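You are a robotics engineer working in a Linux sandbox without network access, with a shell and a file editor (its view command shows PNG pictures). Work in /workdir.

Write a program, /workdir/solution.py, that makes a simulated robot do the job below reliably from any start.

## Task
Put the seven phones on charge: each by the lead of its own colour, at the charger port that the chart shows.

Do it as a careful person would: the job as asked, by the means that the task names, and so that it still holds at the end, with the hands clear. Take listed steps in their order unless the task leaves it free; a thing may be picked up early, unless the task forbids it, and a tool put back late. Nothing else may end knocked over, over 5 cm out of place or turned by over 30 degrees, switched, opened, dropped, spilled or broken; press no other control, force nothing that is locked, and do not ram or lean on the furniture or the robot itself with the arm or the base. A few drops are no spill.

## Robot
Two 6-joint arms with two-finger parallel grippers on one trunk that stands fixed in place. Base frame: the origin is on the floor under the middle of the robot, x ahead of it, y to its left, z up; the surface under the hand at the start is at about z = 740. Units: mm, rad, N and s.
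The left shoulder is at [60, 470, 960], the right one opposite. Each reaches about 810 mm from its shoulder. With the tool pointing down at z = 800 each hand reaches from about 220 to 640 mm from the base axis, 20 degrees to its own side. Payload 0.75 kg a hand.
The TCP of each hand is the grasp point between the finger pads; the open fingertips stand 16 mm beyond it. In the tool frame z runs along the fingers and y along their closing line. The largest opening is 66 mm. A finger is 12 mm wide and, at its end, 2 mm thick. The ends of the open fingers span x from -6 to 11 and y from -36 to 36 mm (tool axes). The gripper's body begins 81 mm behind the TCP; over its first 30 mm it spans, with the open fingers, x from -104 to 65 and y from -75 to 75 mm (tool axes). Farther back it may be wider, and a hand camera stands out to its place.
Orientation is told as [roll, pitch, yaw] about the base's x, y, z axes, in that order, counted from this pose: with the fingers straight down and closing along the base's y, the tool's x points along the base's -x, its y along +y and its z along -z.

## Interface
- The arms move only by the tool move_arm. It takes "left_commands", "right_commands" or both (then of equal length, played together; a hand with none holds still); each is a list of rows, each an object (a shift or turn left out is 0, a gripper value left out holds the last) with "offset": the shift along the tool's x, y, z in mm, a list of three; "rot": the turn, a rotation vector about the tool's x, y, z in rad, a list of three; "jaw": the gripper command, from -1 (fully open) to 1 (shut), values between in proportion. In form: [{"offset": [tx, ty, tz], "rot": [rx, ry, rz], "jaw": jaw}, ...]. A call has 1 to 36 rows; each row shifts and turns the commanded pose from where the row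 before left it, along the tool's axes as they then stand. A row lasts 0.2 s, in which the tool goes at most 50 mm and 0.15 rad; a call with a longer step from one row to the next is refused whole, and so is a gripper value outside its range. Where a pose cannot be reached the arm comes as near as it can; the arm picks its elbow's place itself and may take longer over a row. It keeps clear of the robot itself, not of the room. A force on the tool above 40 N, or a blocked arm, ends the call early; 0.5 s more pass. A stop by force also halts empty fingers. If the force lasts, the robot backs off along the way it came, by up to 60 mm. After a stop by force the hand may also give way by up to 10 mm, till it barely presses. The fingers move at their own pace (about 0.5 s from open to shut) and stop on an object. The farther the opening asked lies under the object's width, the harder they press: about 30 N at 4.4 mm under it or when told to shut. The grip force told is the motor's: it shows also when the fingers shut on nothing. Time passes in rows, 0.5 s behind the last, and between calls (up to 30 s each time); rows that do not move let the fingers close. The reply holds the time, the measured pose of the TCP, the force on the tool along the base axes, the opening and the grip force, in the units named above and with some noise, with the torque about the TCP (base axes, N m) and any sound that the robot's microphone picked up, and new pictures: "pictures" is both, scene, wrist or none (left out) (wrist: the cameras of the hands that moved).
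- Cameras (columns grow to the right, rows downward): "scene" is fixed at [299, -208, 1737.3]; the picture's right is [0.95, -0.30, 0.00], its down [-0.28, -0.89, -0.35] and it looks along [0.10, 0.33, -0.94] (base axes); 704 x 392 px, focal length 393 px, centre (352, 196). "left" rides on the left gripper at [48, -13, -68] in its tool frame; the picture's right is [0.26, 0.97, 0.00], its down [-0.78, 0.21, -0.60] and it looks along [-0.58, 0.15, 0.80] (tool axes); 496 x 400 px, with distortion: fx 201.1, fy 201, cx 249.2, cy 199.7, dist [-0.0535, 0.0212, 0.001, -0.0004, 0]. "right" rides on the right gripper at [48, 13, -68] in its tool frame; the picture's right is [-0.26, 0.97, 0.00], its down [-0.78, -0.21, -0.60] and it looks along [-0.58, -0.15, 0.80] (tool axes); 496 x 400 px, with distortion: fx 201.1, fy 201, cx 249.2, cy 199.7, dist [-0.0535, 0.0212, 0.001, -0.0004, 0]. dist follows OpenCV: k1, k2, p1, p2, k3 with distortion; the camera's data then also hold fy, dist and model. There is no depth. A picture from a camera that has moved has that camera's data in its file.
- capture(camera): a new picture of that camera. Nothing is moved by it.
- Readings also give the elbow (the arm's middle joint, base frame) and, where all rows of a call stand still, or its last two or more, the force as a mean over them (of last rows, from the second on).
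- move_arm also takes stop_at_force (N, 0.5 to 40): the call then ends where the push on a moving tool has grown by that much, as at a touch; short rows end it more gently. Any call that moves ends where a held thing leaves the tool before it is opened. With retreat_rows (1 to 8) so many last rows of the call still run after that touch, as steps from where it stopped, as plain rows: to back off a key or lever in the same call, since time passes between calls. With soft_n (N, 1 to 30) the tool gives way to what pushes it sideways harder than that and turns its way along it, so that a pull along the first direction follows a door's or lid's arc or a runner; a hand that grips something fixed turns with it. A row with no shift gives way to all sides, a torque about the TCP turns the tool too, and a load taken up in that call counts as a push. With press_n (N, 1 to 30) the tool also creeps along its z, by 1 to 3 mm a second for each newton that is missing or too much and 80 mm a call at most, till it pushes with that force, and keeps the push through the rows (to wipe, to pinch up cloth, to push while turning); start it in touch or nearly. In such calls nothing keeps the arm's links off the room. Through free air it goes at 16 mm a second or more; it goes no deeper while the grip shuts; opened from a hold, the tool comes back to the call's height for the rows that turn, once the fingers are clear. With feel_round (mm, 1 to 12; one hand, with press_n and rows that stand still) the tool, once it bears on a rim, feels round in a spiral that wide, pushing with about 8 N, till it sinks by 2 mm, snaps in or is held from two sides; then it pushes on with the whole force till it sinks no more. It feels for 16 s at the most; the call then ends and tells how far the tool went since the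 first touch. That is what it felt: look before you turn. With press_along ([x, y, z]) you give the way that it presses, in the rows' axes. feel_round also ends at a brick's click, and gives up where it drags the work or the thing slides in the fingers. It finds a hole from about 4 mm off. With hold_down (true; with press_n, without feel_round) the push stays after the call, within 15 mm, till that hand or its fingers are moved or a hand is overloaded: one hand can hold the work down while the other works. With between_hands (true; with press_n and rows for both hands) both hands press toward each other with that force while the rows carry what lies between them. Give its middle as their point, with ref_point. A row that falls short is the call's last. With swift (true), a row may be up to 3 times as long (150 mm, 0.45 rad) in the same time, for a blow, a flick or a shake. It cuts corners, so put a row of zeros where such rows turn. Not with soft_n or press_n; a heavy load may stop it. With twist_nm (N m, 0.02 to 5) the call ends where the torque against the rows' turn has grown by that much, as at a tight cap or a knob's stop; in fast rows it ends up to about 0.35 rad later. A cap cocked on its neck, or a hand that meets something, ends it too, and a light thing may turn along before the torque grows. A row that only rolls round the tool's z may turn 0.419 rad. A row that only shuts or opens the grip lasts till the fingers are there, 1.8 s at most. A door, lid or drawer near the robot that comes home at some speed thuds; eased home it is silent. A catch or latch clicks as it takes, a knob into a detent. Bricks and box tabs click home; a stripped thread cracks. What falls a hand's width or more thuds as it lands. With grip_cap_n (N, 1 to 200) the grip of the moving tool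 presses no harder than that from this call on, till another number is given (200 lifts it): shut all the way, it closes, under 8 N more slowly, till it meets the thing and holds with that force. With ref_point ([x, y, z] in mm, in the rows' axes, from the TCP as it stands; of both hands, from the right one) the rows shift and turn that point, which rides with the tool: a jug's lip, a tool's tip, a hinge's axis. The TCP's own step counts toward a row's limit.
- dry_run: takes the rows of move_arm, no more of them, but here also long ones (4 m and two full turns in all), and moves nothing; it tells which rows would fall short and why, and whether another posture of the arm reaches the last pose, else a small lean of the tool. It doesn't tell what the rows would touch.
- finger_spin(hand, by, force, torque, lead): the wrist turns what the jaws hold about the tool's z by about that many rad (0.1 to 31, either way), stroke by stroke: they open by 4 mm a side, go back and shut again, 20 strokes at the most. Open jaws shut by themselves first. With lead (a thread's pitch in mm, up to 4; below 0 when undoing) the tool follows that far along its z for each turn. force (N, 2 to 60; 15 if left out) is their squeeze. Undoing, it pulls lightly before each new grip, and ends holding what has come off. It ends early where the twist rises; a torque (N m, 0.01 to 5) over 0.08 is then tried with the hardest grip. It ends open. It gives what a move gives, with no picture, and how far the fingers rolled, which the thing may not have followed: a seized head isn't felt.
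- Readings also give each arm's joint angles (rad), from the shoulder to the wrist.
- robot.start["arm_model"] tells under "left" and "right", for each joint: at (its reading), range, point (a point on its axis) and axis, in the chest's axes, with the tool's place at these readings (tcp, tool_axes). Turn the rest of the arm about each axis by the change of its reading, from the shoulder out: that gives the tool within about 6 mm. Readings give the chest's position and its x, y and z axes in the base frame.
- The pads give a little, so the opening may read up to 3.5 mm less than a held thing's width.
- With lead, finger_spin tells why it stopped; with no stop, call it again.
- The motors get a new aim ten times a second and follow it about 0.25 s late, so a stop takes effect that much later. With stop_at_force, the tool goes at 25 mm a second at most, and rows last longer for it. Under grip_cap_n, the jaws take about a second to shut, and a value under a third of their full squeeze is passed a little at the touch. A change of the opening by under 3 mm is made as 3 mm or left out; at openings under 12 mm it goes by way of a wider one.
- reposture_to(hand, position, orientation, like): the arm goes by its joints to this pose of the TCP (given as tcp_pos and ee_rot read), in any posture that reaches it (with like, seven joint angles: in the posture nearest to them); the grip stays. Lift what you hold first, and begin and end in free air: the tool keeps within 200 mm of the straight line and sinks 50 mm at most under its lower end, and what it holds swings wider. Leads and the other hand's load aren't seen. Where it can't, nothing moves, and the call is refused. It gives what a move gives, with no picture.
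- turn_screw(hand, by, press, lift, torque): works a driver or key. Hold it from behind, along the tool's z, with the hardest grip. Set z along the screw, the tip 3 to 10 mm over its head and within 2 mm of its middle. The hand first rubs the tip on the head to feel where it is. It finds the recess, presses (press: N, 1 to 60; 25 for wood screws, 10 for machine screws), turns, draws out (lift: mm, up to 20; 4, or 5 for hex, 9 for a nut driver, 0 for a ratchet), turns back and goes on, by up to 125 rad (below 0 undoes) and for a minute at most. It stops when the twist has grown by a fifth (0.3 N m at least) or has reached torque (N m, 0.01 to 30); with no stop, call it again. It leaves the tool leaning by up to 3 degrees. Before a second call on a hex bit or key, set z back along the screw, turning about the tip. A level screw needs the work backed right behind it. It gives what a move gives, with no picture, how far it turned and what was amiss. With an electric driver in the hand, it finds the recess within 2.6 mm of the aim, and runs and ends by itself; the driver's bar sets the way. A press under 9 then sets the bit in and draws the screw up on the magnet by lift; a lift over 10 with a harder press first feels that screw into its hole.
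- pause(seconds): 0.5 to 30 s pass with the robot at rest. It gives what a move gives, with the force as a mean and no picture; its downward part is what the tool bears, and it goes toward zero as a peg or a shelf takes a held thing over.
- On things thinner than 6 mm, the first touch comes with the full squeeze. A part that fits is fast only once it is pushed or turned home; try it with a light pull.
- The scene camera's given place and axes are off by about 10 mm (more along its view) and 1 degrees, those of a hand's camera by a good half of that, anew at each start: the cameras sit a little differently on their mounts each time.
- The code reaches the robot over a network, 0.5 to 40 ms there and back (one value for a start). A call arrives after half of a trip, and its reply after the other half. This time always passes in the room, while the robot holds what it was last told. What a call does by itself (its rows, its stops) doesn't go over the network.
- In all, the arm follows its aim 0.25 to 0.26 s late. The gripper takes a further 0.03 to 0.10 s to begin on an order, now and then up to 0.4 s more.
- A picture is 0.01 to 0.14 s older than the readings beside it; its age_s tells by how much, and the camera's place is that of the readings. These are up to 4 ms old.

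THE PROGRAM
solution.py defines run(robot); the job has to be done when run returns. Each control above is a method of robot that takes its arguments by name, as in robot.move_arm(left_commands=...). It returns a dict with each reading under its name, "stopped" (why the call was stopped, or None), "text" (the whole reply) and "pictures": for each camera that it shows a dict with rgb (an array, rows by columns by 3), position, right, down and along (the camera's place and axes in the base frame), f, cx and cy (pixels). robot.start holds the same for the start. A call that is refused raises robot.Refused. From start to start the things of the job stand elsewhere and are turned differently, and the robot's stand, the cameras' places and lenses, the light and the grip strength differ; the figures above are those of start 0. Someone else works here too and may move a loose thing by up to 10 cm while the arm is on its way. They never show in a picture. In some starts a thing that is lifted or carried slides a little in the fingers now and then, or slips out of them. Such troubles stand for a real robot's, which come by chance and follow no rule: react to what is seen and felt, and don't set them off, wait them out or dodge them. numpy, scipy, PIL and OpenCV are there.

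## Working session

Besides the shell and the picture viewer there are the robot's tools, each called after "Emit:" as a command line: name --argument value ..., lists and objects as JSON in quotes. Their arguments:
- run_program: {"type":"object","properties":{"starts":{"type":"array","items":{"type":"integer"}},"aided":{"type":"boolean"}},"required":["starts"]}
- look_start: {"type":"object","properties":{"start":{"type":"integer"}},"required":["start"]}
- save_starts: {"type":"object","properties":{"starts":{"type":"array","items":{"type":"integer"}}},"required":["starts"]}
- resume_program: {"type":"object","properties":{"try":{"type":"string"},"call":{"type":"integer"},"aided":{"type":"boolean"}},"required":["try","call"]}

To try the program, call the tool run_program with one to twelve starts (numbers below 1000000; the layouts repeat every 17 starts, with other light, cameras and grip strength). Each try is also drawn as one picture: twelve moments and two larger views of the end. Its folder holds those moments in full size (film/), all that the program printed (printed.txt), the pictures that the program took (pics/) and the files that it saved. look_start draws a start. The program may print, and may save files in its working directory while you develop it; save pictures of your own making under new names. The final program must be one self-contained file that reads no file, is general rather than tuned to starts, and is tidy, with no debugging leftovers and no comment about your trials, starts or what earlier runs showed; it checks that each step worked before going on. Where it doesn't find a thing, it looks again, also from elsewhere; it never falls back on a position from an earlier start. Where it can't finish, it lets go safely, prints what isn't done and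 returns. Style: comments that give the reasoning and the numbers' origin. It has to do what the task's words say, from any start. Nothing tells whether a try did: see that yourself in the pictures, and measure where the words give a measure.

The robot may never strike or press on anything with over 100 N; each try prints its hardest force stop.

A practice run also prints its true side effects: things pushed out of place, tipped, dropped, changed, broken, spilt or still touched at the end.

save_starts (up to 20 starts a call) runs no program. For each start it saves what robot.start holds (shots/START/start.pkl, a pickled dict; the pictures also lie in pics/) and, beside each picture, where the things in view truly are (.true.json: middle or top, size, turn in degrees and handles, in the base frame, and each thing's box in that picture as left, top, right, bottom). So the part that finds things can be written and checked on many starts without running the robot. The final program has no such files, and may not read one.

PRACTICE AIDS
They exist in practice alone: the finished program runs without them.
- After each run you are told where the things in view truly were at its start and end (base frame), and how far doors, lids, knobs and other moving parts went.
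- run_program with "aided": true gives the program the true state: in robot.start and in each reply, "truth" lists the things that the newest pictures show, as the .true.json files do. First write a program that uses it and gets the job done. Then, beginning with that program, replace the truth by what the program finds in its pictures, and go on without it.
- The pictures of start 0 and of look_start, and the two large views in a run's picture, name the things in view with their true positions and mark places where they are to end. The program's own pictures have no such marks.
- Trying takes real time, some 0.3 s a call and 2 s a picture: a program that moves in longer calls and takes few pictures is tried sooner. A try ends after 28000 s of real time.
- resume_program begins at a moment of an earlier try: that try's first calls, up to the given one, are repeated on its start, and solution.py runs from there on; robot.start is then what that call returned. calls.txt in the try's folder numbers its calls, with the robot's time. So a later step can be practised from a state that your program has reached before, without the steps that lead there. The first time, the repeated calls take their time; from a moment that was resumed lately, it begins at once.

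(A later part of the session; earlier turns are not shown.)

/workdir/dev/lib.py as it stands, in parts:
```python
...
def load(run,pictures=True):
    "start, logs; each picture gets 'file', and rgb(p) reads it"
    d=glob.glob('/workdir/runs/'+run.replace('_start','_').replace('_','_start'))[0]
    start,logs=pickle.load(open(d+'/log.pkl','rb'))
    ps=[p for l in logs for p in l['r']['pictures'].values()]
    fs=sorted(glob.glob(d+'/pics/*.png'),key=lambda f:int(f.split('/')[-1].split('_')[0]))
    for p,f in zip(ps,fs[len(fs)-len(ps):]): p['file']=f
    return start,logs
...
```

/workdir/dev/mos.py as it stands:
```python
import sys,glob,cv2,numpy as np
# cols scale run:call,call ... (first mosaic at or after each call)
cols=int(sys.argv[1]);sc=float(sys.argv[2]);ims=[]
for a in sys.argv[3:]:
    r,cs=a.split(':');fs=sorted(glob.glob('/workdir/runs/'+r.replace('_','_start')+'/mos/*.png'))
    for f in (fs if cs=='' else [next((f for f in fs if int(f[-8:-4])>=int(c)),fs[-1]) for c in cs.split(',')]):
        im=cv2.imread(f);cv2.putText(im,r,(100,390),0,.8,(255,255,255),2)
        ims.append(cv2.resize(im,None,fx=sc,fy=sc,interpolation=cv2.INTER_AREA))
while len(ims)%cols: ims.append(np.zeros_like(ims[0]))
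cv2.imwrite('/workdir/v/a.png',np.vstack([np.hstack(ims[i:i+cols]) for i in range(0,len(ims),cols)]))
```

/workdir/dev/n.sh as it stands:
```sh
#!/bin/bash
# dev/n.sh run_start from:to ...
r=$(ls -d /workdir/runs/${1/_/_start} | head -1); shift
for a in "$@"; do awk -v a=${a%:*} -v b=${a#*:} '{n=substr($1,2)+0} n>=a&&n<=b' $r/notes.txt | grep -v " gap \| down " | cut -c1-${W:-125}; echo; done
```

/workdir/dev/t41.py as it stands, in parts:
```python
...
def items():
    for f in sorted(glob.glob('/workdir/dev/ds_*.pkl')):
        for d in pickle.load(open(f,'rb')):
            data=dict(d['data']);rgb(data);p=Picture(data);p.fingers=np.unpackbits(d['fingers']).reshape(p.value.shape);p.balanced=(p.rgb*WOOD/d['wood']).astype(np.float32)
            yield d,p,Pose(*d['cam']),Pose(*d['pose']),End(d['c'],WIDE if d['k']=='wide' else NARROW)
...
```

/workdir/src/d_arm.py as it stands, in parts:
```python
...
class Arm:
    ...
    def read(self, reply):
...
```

View /workdir/v/a.png

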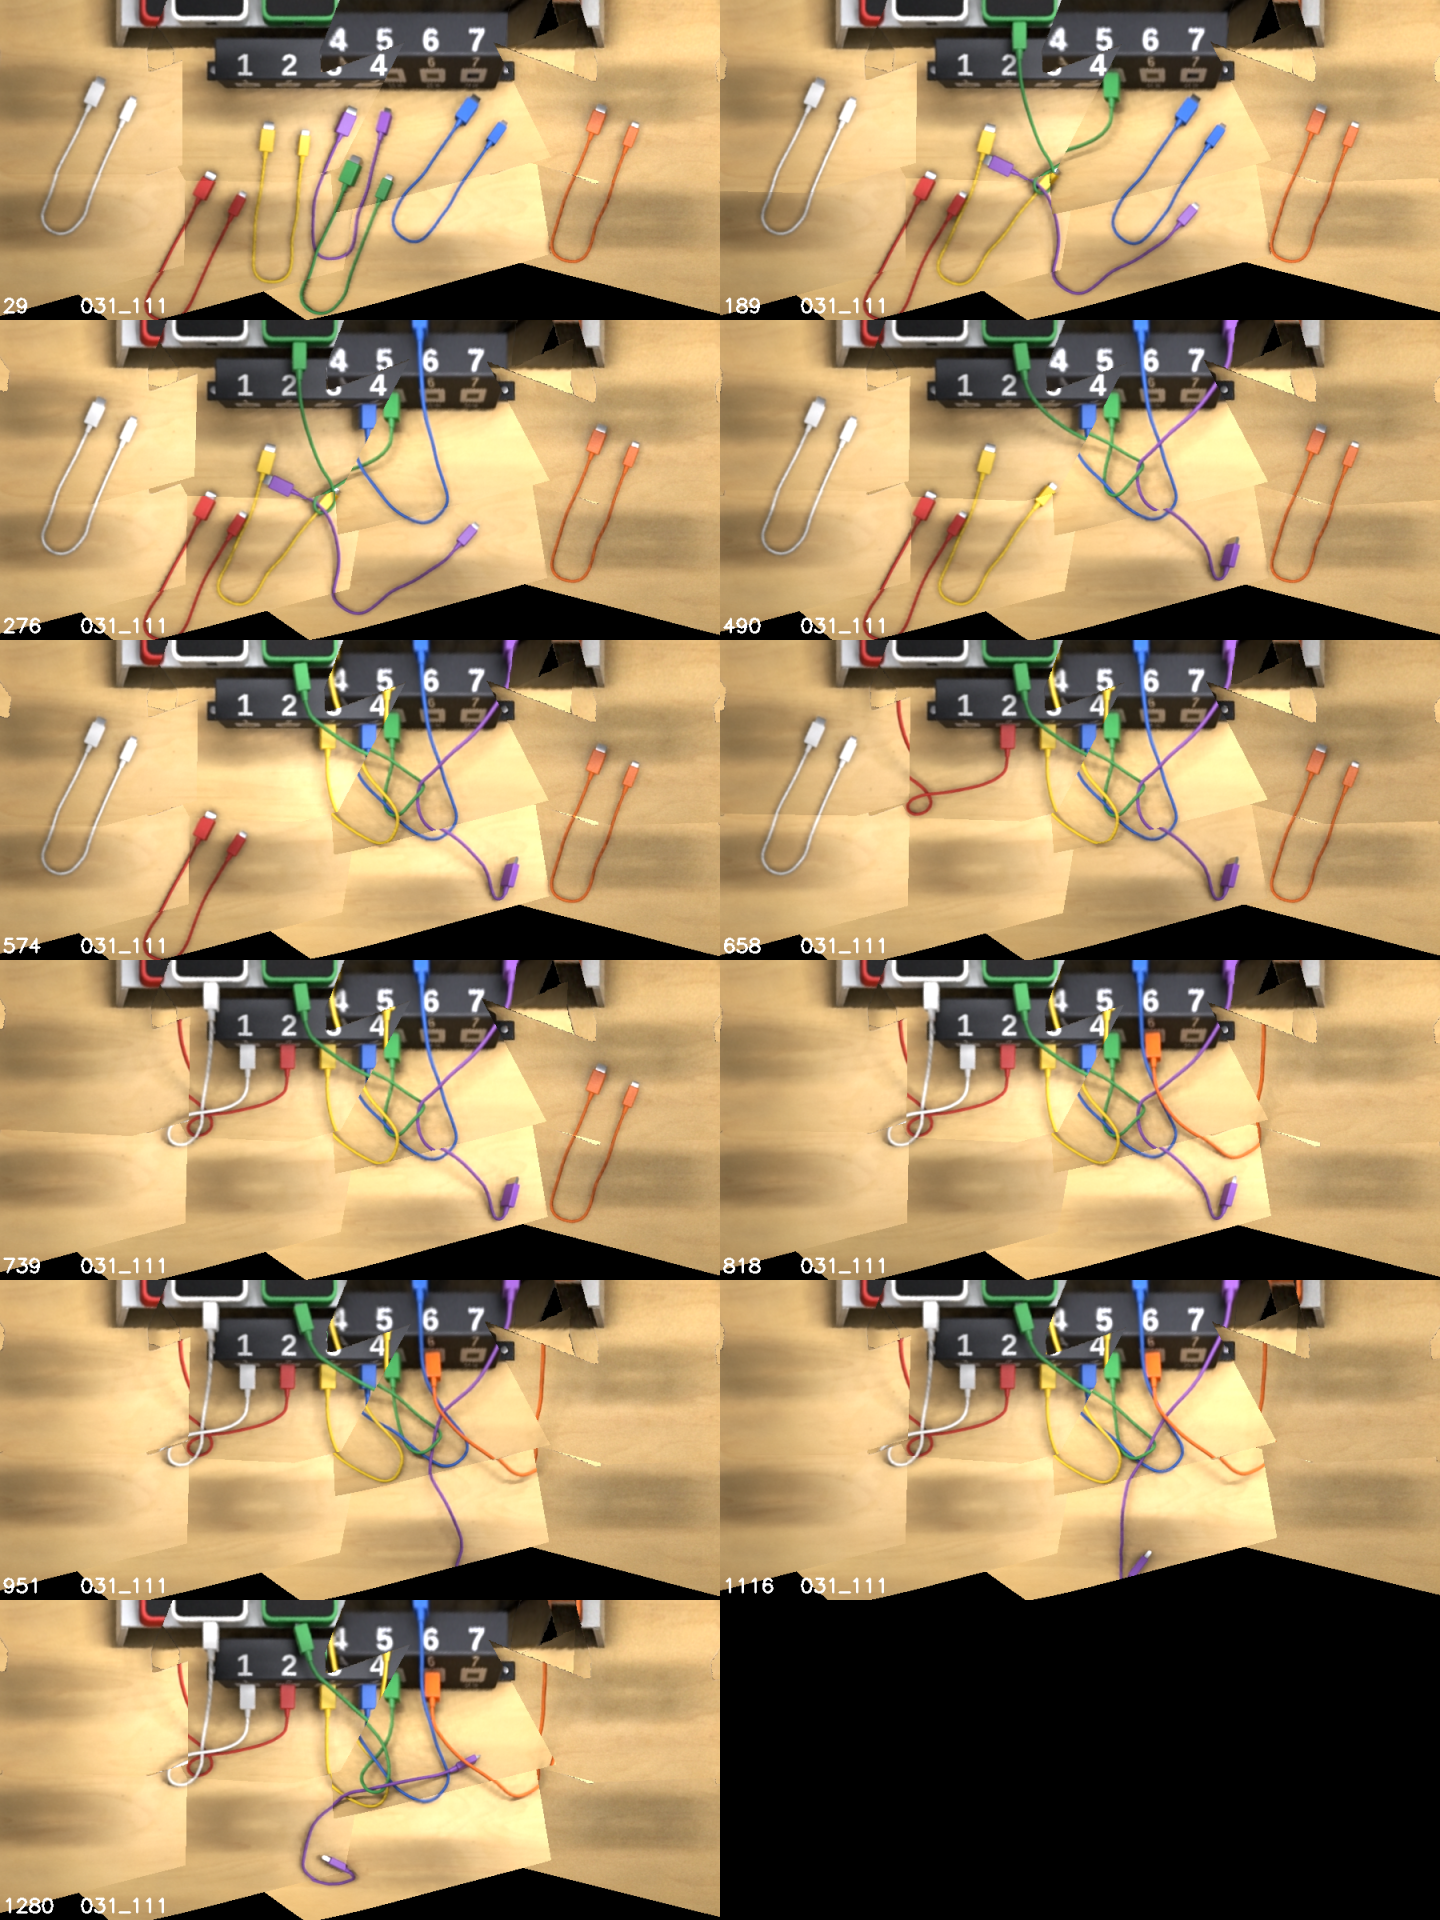

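```bash
cd /workdir; cat > dev/t63.py <<'E'
exec(open('/workdir/dev/lib.py').read())
start,logs=load(sys.argv[1]);name=sys.argv[2];a,b=map(int,sys.argv[3:5]);last=None
for l in logs:
    for t in l['r'].get('truth') or []:
        if t['name']==name and a<=l['n']<=b:
            if last is None: print(t)
            s=str({k:v for k,v in t.items() if k in('centre','yaw','tilt','roll','up')})
            if s!=last: print(l['n'],s)
            last=s
E
python dev/t63.py 031_117 'wide yellow plug' 240 470; W=150 dev/n.sh 031_117 314:470 | grep -v "seen\|find\|feel\|push\|hemmed\|locate"
```

```text
{'name': 'wide yellow plug', 'centre': [429.0, 191.0, 752.0], 'size': [17.0, 9.0, 37.0], 'yaw': 175.0, 'tilt': 65, 'foot_top_z': [738.0, 765.0]}
240 {'centre': [429.0, 191.0, 752.0], 'yaw': 175.0, 'tilt': 65}
256 {'centre': [439.0, 185.0, 749.0], 'yaw': 164.0, 'tilt': 77}
257 {'centre': [455.0, 182.0, 746.0], 'yaw': 148.0, 'tilt': 77}
258 {'centre': [459.0, 165.0, 748.0], 'yaw': 146.0, 'tilt': 69}
259 {'centre': [475.0, 178.0, 745.0], 'yaw': 129.0, 'tilt': 89}
268 {'centre': [475.0, 178.0, 745.0], 'yaw': 128.0, 'tilt': 88}
269 {'centre': [473.0, 176.0, 747.0], 'yaw': 129.0, 'tilt': 74}
270 {'centre': [472.0, 174.0, 750.0], 'yaw': 140.0, 'tilt': 67}
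271 {'centre': [474.0, 176.0, 749.0], 'yaw': 137.0, 'tilt': 74}
272 {'centre': [475.0, 177.0, 751.0], 'yaw': 145.0, 'tilt': 68}
273 {'centre': [476.0, 177.0, 752.0], 'yaw': 154.0, 'tilt': 66}
274 {'centre': [476.0, 178.0, 752.0], 'yaw': 159.0, 'tilt': 66}
275 {'centre': [476.0, 178.0, 752.0], 'yaw': 164.0, 'tilt': 65}
276 {'centre': [476.0, 178.0, 753.0], 'yaw': 166.0, 'tilt': 65}
277 {'centre': [476.0, 179.0, 753.0], 'yaw': 168.0, 'tilt': 64}
278 {'centre': [476.0, 179.0, 753.0], 'yaw': 170.0, 'tilt': 64}
279 {'centre': [476.0, 179.0, 753.0], 'yaw': 172.0, 'tilt': 65}
280 {'centre': [477.0, 179.0, 753.0], 'yaw': 175.0, 'tilt': 65}
292 {'centre': [476.0, 179.0, 753.0], 'yaw': 176.0, 'tilt': 65}
293 {'centre': [474.0, 180.0, 752.0], 'yaw': 171.0, 'tilt': 71}
294 {'centre': [475.0, 179.0, 752.0], 'yaw': 169.0, 'tilt': 69}
295 {'centre': [475.0, 179.0, 753.0], 'yaw': 171.0, 'tilt': 67}
296 {'centre': [475.0, 180.0, 753.0], 'yaw': 172.0, 'tilt': 66}
297 {'centre': [475.0, 180.0, 753.0], 'yaw': 179.0, 'tilt': 65}
298 {'centre': [475.0, 180.0, 753.0], 'yaw': -178.0, 'tilt': 66}
299 {'centre': [475.0, 180.0, 753.0], 'yaw': -174.0, 'tilt': 66}
301 {'centre': [475.0, 180.0, 753.0], 'yaw': -173.0, 'tilt': 66}
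302 {'centre': [475.0, 180.0, 753.0], 'yaw': -172.0, 'tilt': 66}
305 {'centre': [475.0, 180.0, 753.0], 'yaw': -171.0, 'tilt': 66}
306 {'centre': [476.0, 180.0, 753.0], 'yaw': -168.0, 'tilt': 66}
307 {'centre': [476.0, 181.0, 753.0], 'yaw': -165.0, 'tilt': 66}
310 {'centre': [477.0, 181.0, 753.0], 'yaw': -167.0, 'tilt': 64}
314 {'centre': [477.0, 181.0, 753.0], 'yaw': -166.0, 'tilt': 64}
321 {'centre': [492.0, 195.0, 751.0], 'yaw': -134.0, 'tilt': 76}
326 {'centre': [490.0, 198.0, 752.0], 'yaw': -136.0, 'tilt': 77}
328 {'centre': [459.0, 216.0, 752.0], 'yaw': 163.0, 'tilt': 77}
329 {'centre': [452.0, 226.0, 750.0], 'yaw': -154.0, 'tilt': 78}
330 {'centre': [452.0, 226.0, 751.0], 'yaw': -175.0, 'tilt': 75}
352 {'centre': [448.0, 231.0, 751.0], 'yaw': -143.0, 'tilt': 75}
353 {'centre': [445.0, 232.0, 810.0], 'yaw': -146.0, 'tilt': 75}
354 {'centre': [410.0, 295.0, 826.0], 'yaw': 180.0, 'tilt': 75}
355 {'centre': [413.0, 297.0, 776.0], 'yaw': 112.0, 'tilt': 79}
356 {'centre': [412.0, 298.0, 765.0], 'yaw': 112.0, 'tilt': 79}
357 {'centre': [402.0, 308.0, 752.0], 'yaw': -48.0, 'tilt': 88}
373 {'centre': [396.0, 312.0, 753.0], 'yaw': -148.0, 'tilt': 89}
374 {'centre': [397.0, 312.0, 753.0], 'yaw': -153.0, 'tilt': 88}
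375 {'centre': [357.0, 292.0, 755.0], 'yaw': 160.0, 'tilt': 89}
376 {'centre': [359.0, 295.0, 751.0], 'yaw': -49.0, 'tilt': 89}
377 {'centre': [358.0, 296.0, 750.0], 'yaw': -52.0, 'tilt': 87}
387 {'centre': [353.0, 301.0, 752.0], 'yaw': -134.0, 'tilt': 87}
388 {'centre': [352.0, 302.0, 819.0], 'yaw': -141.0, 'tilt': 87}
389 {'centre': [380.0, 277.0, 828.0], 'yaw': -177.0, 'tilt': 87}
390 {'centre': [381.0, 276.0, 765.0], 'yaw': -173.0, 'tilt': 88}
391 {'centre': [380.0, 277.0, 753.0], 'yaw': -179.0, 'tilt': 87}
392 {'centre': [382.0, 281.0, 750.0], 'yaw': -70.0, 'tilt': 90}
402 {'centre': [382.0, 281.0, 750.0], 'yaw': -69.0, 'tilt': 90}
403 {'centre': [380.0, 282.0, 750.0], 'yaw': -71.0, 'tilt': 90}
404 {'centre': [251.0, 247.0, 750.0], 'yaw': 4.0, 'tilt': 89}
405 {'centre': [272.0, 244.0, 749.0], 'yaw': -3.0, 'tilt': 90}
406 {'centre': [271.0, 241.0, 749.0], 'yaw': 1.0, 'tilt': 90}
428 {'centre': [270.0, 241.0, 749.0], 'yaw': -88.0, 'tilt': 88}
429 {'centre': [267.0, 246.0, 816.0], 'yaw': -149.0, 'tilt': 90}
430 {'centre': [351.0, 247.0, 824.0], 'yaw': 75.0, 'tilt': 90}
431 {'centre': [354.0, 245.0, 763.0], 'yaw': -7.0, 'tilt': 91}
432 {'centre': [353.0, 247.0, 749.0], 'yaw': 33.0, 'tilt': 90}
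433 {'centre': [354.0, 253.0, 749.0], 'yaw': -76.0, 'tilt': 90}
434 {'centre': [354.0, 268.0, 750.0], 'yaw': -60.0, 'tilt': 90}
444 {'centre': [351.0, 275.0, 749.0], 'yaw': -164.0, 'tilt': 88}
445 {'centre': [350.0, 274.0, 818.0], 'yaw': -156.0, 'tilt': 88}
446 {'centre': [386.0, 285.0, 825.0], 'yaw': 175.0, 'tilt': 87}
447 {'centre': [389.0, 285.0, 763.0], 'yaw': -173.0, 'tilt': 88}
448 {'centre': [386.0, 286.0, 749.0], 'yaw': -176.0, 'tilt': 87}
449 {'centre': [388.0, 289.0, 750.0], 'yaw': -70.0, 'tilt': 90}
#314 ===== yellow wide 87.56
#318   drag 6.75 wide [-24.61 100.97   3.66] 58.96 [-60.43 131.7    4.38] [-74.08 131.7    3.79] left 30.00 12
#320   aim 0.23 19 [ 1.01  3.86  0.26  8.18  7.35 -6.99] [-23.6  104.83   3.91]
#321   aim 0.06 5 [ -0.5   -1.55   0.1   -2.06   0.93 -12.59] [-25.12  99.42   3.76]
#326   shut 7.90 25.30 [-1.46  0.27  0.72 -0.4  -0.57 -0.24]
#331 ===== yellow wide 90.61
#344   grip (14 1.21 left 30.00 15)
#346   aim 0.30 25 [-0.74 -0.15 -0.81  3.27 -1.72 -3.15] [-50.75 144.68   3.21]
#347   aim 0.42 34 [ 0.42  2.13  0.11 -1.86  1.62 -3.35] [-49.59 146.97   4.12]
#352   shut 7.90 25.00 [-2.42  2.94  0.81 -0.26 -0.98 -0.1 ]
#352 TROUBLE the fingers are 7.9 mm apart, which is not the plug's width
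#352   place [-90.   210.     4.38] 0.98 0.98
#353   lay on its side 78.00 0.73
#359 ===== yellow wide 95.86
#365   drag -2.07 wide [-103.84  228.08    3.97] 46.31 [-138.25  207.86    4.38] [-151.9   207.86    3.76] left 30.00 15
#367   aim 0.51 42 [ 4.23  1.71 -2.18  3.96 -0.52  2.97] [-99.61 229.79   1.79]
#368   aim 0.65 53 [ 1.51  2.13 -0.11 -2.88 -4.66 -1.09] [-98.1  231.92   1.68]
#373   shut 7.90 24.50 [-3.8   4.05  0.65 -0.25 -0.52  1.17]
#378 ===== yellow wide 101.23
#379   grip (14 1.33 left 30.00 15)
#381   aim 0.36 29 [ 2.02  1.91  1.41 -4.47 -0.6  -0.11] [-145.62  215.28    5.65]
#382   aim 0.53 43 [ 3.21  2.71 -0.82  3.94  2.9  -0.75] [-144.43  216.08    3.41]
#387   shut 7.90 25.20 [-4.59  3.03  0.74 -0.19 -0.62  0.82]
#387 TROUBLE the fingers are 7.9 mm apart, which is not the plug's width
#387   place [-120.    190.      4.38] 1.01 1.01
#388   lay on its side 78.00 -0.73
#394 ===== tug yellow wide
#395   drag 1.42 bare [-163.25  153.1     2.  ] -76.00 [-236.87  110.6     2.  ] [-182.63  154.86    2.  ] left 0.00 0
#402   shut 0.70 24.90 [-0.47 -1.03  0.62 -0.8  -1.32 -0.28]
#407 ===== yellow wide 105.98
#420   grip (14 0.10 left 30.00 15)
#422   aim 0.43 35 [-1.87  2.7  -1.55 -1.38 -2.33  0.77] [-241.83  164.6     2.37]
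#423   aim 0.44 36 [-1.24  2.7  -2.58  4.33 -2.74 -0.56] [-241.2   164.6     1.33]
#428   shut 7.90 25.30 [-0.3  -0.07  1.34 -1.03 -1.3  -0.02]
#428 TROUBLE the fingers are 7.9 mm apart, which is not the plug's width
#428   place [-150.    160.      4.38] 1.17 1.17
#429   lay on its side 78.00 -0.73
#435 ===== yellow wide 110.92
#436   grip (14 0.14 left 30.00 15)
#438   aim 0.69 56 [ 3.26  2.44 -0.77 -3.14 -0.63  0.57] [-145.13  186.1     3.71]
#439   aim 0.60 49 [ 0.57  0.4  -0.17 -3.72  1.89  1.11] [-144.56  186.5     3.54]
#444   shut 7.90 25.00 [-2.27  5.71  0.55  0.17 -0.88 -0.83]
#444 TROUBLE the fingers are 7.9 mm apart, which is not the plug's width
#444   place [-110.    200.      4.38] 0.96 0.96
#445   lay on its side 78.00 -0.73
#451 ===== survey 112.38
#462   lead red 51 51 {'yellow': 9}
#463   lead yellow 44 {}
#465   lead blue 51 51 {}
#467   lead purple 51 51 {}
#469   lead orange 51 51 {}
#469 beneath (red yellow)
#469 order blue purple red white orange 1.21 [('bo', 0.5), ('pr', 0.7)]
#469 ===== blue wide 125.30
#470   grip None
#470   place [-130.    -90.      4.38] 1.84 0.34
```

```bash
cd /workdir; cat dev/t53.py; python dev/t53.py 031_117 331 360
```

```text
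exec(open('/workdir/dev/lib.py').read())
run=sys.argv[1];a,b=map(int,sys.argv[2:4])
start,logs=load(run)
prev=None
for l in logs:
    if a<=l['n']<=b:
        r=l['r'];ar=l['args']
        s=ar.get('hand') or ('left' if 'left_commands' in ar else 'right')
        print(l['n'],'REPOST' if 'position' in ar else len(ar.get(s+'_commands',[])),s[0],np.round(r[s+'_tcp_pos'],1),np.round(r[s+'_ee_rot'],2),np.round(np.array(r[s+'_joint angles'])[JOINTS],2),np.round(r[s+'_force']),r[s+'_opening'],round(r['clock'],1),(r['stopped'] or '')[:30],np.round(ar['position'],1) if 'position' in ar else '', np.round(ar['orientation'],2) if 'position' in ar else '')
331 5 l [418.2 233.1 841.6] [ 0.03 -0.52  0.02] [ 0.76  0.3   2.06 -0.77  0.56  1.41] [ 1. -1. -5.] 27.1 708.0   
332 11 l [482.4 226.4 844.9] [0.02 0.17 0.01] [0.5  0.7  1.24 0.07 1.36 0.48] [-8.  4.  0.] 66.0 710.8   
333 5 l [469.3 159.1 859.1] [0.03 0.17 0.02] [0.62 0.78 1.04 0.08 1.48 0.62] [-10.   8.  -0.] 66.0 712.8   
334 5 l [495.8 215.2 878.7] [0.03 0.18 0.02] [0.5  0.74 1.05 0.06 1.52 0.51] [11. -7. -1.] 66.0 714.7   
335 7 l [387.7 219.8 882. ] [0.03 0.17 0.02] [0.61 0.41 1.62 0.08 1.27 0.6 ] [ 7. -5. -1.] 66.0 717.1   
336 10 l [513.1 409.7 886.8] [0.   0.18 0.02] [0.12 0.56 1.35 0.02 1.41 0.13] [-9.  0. -1.] 66.0 720.0   
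337 8 l [375.8 417.5 883.1] [0.   0.18 0.02] [0.15 0.16 2.   0.03 1.16 0.15] [ 7. -0. -2.] 66.0 722.5   
338 15 l [433.3  10.3 887.2] [ 0.03 -0.37  0.01] [ 1.    0.82  0.92 -0.35  1.25  1.1 ] [-7. 12. -1.] 66.0 726.3   
339 6 l [336.3 -12.  893.6] [ 0.04 -0.04  0.02] [ 1.07  0.83  0.83 -0.05  1.51  1.09] [-7. 13. -2.] 66.0 728.3   
340 17 l [301.3 448.2 997.8] [-0.01 -0.01 -0.01] [ 0.08 -0.37  2.15  0.01  1.35  0.07] [ 5. -2.  2.] 66.0 732.6   
341 12 r [ 508.9 -249.5  890. ] [-0.04  0.13 -0.04] [0.45 0.68 1.11 0.02 1.48 0.48] [-10.  -4.  -0.] 66.0 735.5   
342 8 r [ 386.2 -250.4  886.9] [-0.04  0.14 -0.04] [0.57 0.33 1.72 0.04 1.23 0.58] [ 7.  4. -0.] 66.0 737.9   
343 10 r [ 300.6 -446.1  997.7] [ 0.02  0.01 -0.  ] [ 0.08 -0.36  2.15  0.03  1.36  0.07] [5. 1. 2.] 66.0 740.8   
344 13 l [488.7 239.2 845.5] [0.02 0.17 0.02] [0.47 0.7  1.24 0.06 1.36 0.47] [-8.  4.  1.] 66.0 743.9   
345 14 l [451.  232.  839.8] [ 0.04 -0.52  0.64] [ 0.77  0.51  1.71 -0.65  0.98  1.8 ] [ 7. -5. -3.] 27.1 747.9   
346 4 l [453.3 229.8 816.5] [ 0.   -0.54  0.65] [ 0.77  0.55  1.73 -0.7   0.91  1.87] [ 2. -1.  2.] 27.1 749.2   
347 4 l [453.2 229.8 781.2] [ 0.01 -0.54  0.65] [ 0.77  0.63  1.73 -0.74  0.85  1.94] [-2.  1.  2.] 27.1 750.7   
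348 4 l [452.5 230.1 772.8] [ 0.   -0.54  0.65] [ 0.77  0.65  1.74 -0.75  0.83  1.96] [2. 0. 3.] 27.1 752.3   
349 4 l [450.5 231.4 766.1] [ 0.   -0.54  0.65] [ 0.77  0.66  1.74 -0.77  0.82  1.99] [ 2. -1.  2.] 27.1 753.6   
350 4 l [449.5 230.8 764. ] [ 0.   -0.54  0.65] [ 0.78  0.66  1.75 -0.77  0.81  1.99] [ 2. -1.  2.] 27.1 755.0   
351 4 l [448.9 231.3 761.1] [ 0.   -0.54  0.65] [ 0.78  0.67  1.75 -0.78  0.81  2.  ] [1. 0. 5.] 27.1 756.2   
352 3 l [446.7 234.1 760.8] [ 0.01 -0.55  0.65] [ 0.78  0.67  1.76 -0.79  0.81  2.01] [-3.  4.  7.] 7.9 757.6   
353 7 l [442.9 235.  820. ] [ 0.03 -0.53  0.64] [ 0.78  0.53  1.76 -0.69  0.92  1.87] [ 2. -1. -5.] 7.9 759.6   
354 12 l [407.6 303.4 833.8] [ 0.02 -0.52  0.02] [ 0.61  0.2   2.28 -0.91  0.4   1.44] [ 5. -6. -3.] 7.9 762.6   
355 9 l [410.8 298.9 787. ] [ 0.82 -0.4  -0.35] [ 0.86  0.64  1.95 -1.05  1.09  1.47] [-2.  4.  2.] 7.9 764.9   
356 4 l [410.5 298.8 776.4] [ 0.83 -0.4  -0.35] [ 0.86  0.67  1.94 -1.06  1.09  1.49] [-3.  4.  3.] 7.9 766.2   
357 3 l [410.4 298.8 776.3] [ 0.83 -0.4  -0.35] [ 0.86  0.67  1.94 -1.06  1.09  1.49] [-0. -0. -1.] 27.1 768.0   
358 5 l [385.9 276.5 798.1] [ 0.84 -0.39 -0.36] [ 0.95  0.62  1.94 -0.98  1.16  1.45] [-0.  0. -4.] 27.1 769.5   
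359 5 l [387.4 274.4 849.9] [ 0.84 -0.4  -0.35] [ 0.95  0.48  1.94 -0.94  1.23  1.34] [ 4. -4. -4.] 27.1 771.0   
360 16 l [447.9 301.3 844.4] [0.01 0.17 0.01] [0.39 0.5  1.6  0.06 1.2  0.37] [-6.  1.  2.] 66.0 774.8   
```

```bash
cd /workdir; python dev/mos.py 2 0.8 031_117:0,60,100,230,450,570,1000,1270
```

```text
(no output)
```

View /workdir/v/a.png

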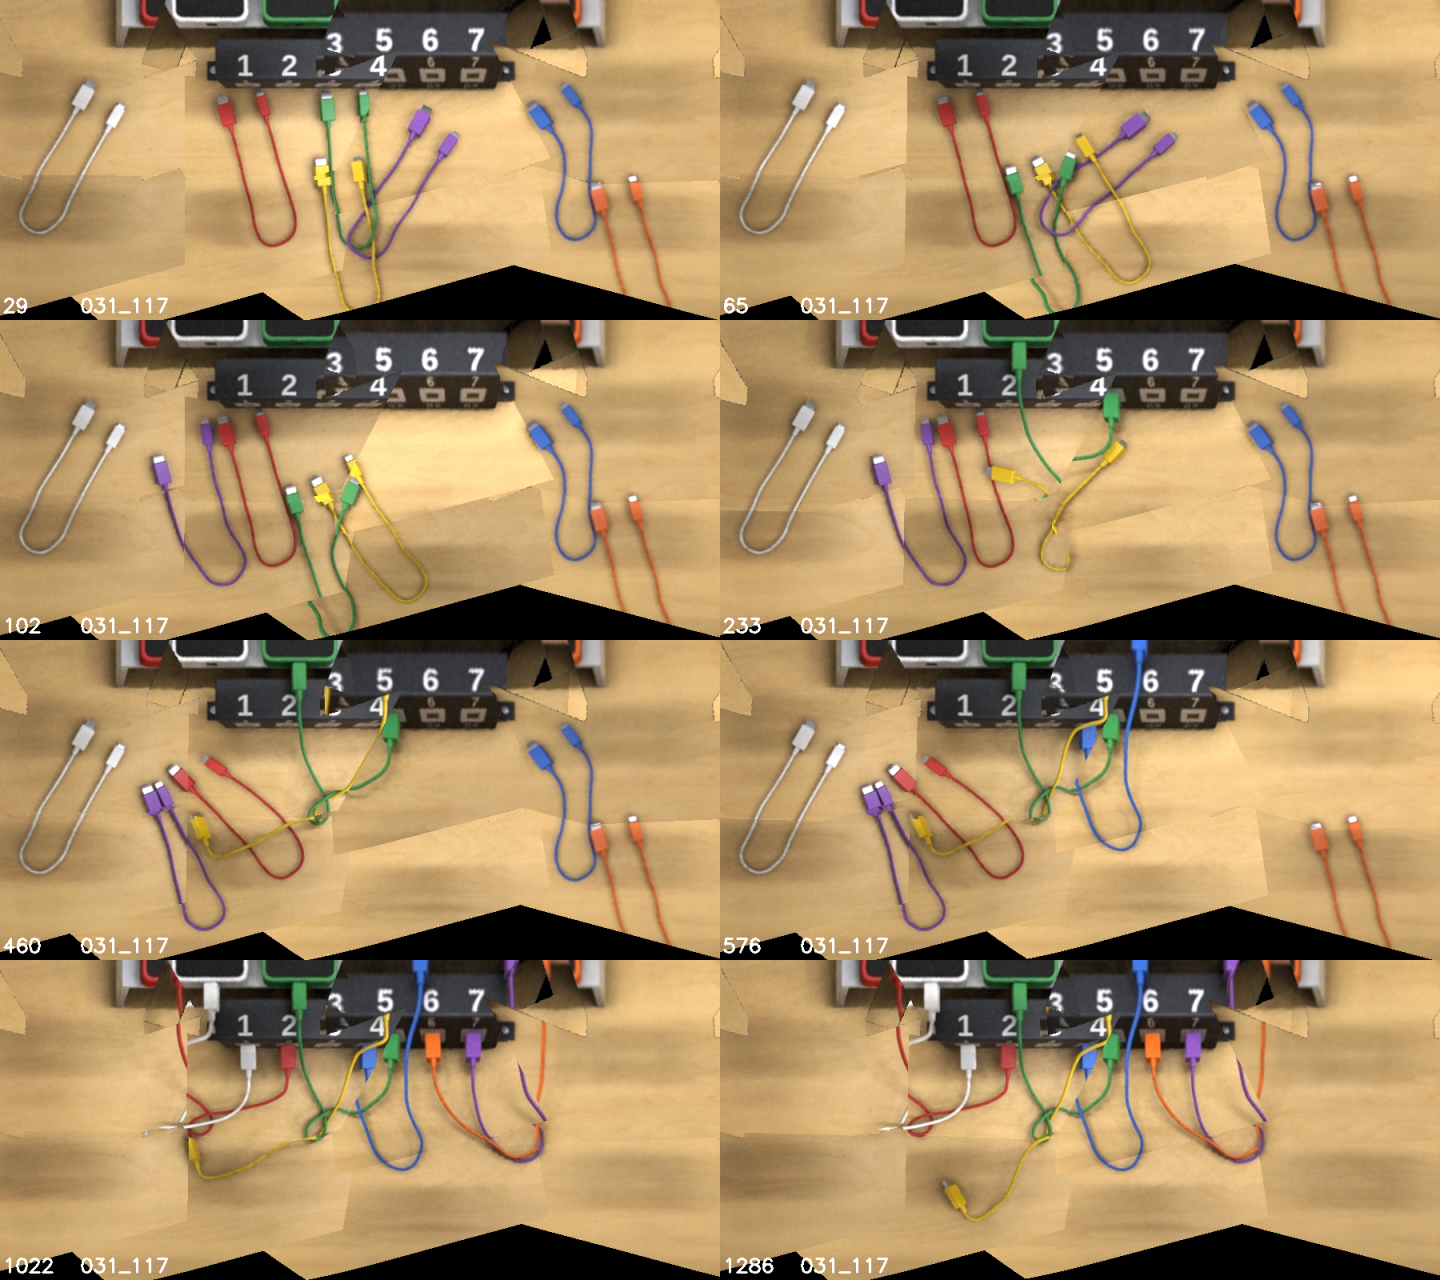

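```bash
cd /workdir; python dev/mos.py 2 0.8 031_106:0,50,230,340,1050,1370 031_114:0,110,230,460,900,1170; W=160 dev/n.sh 031_106 33:50 | grep -v "seen\|find"
```

```text
#33   lead purple 51 51 {'green': 4}
#33 beneath (purple green) (green purple) (yellow red)
#33 order red purple green blue yellow white orange 13.22 [('ry', 2.2), ('pg', 5.0), ('pb', 3.0), ('gy', 2.7)]
#33 ===== relay purple x
#34   lead purple 51 51 {'green': 4}
#34   relay purple -3.92 [-207.6  -122.87    2.  ] -23.61 -90.00 -40 1.91 left
#41   shut 2.60 33.00 [-0.24 -0.09  1.1   0.15 -0.75  0.43]
#46 TROUBLE stopped in row 9 (left hand): the held thing left the tool; the commanded pose is now the measured one
#48 ===== survey 22.23
```

View /workdir/v/a.png

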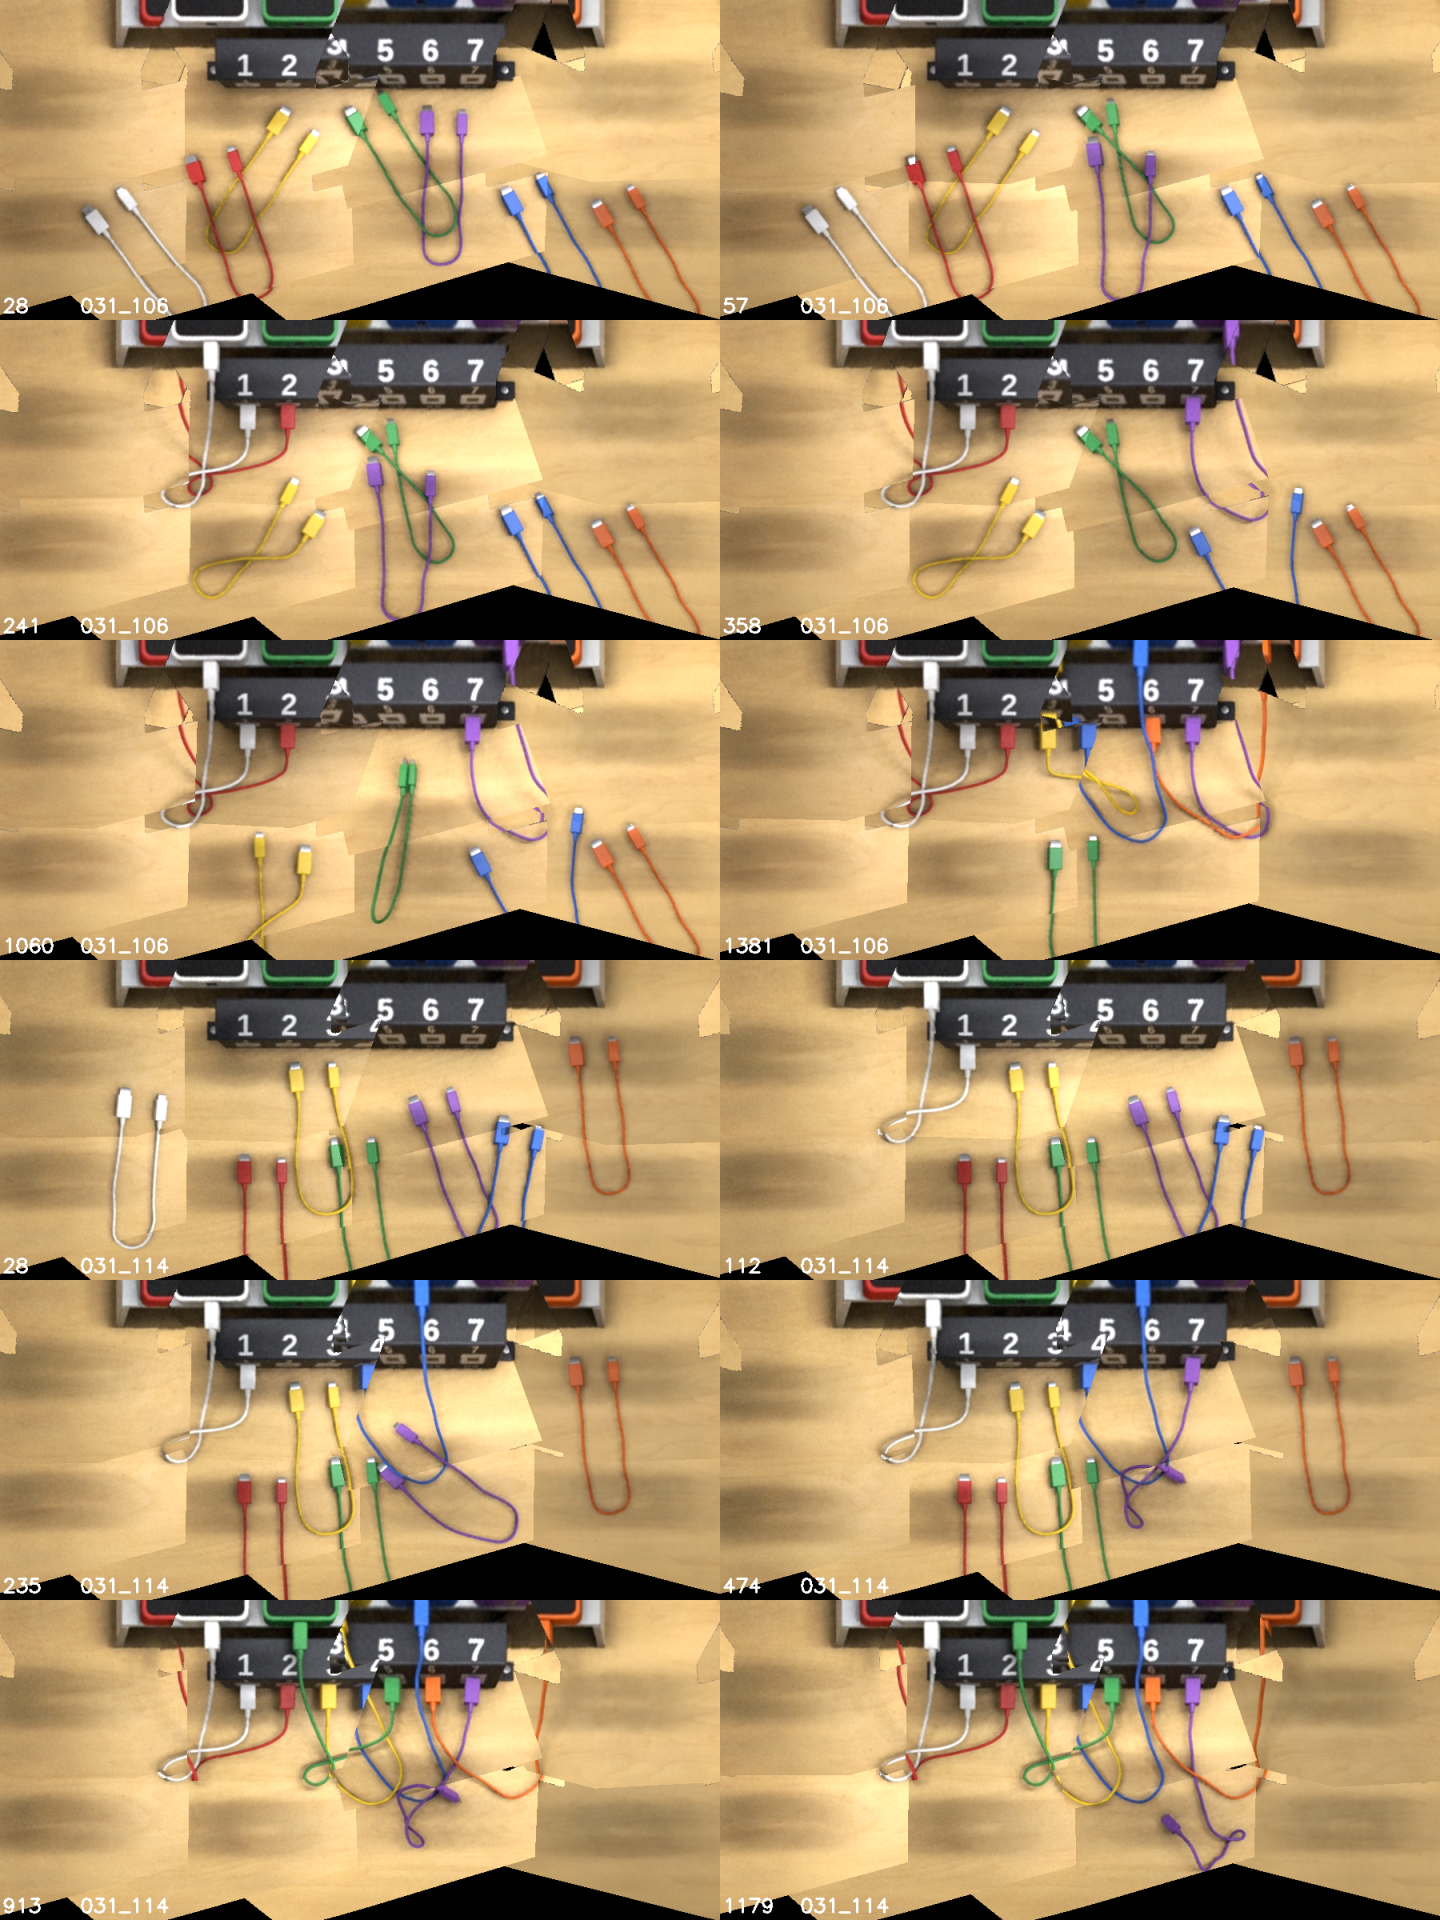

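```bash
cd /workdir; python dev/mos.py 3 0.66 025_0:0 031_103:0 031_104:0 024_3:0 031_106:0 031_107:0 031_23:0 031_109:0 031_127:0 031_111:0 025_10:0 025_11:0 031_114:0 031_115:0 024_14:0 031_117:0 025_16:0; cp v/a.png v/layouts.png; python - <<'E'
import cv2
im=cv2.imread('/workdir/runs/031_start117/pics/000_scene.png');cv2.imwrite('/workdir/v/b.png',cv2.resize(im,None,fx=2,fy=2,interpolation=cv2.INTER_CUBIC))
E
```

```text
(no output)
```

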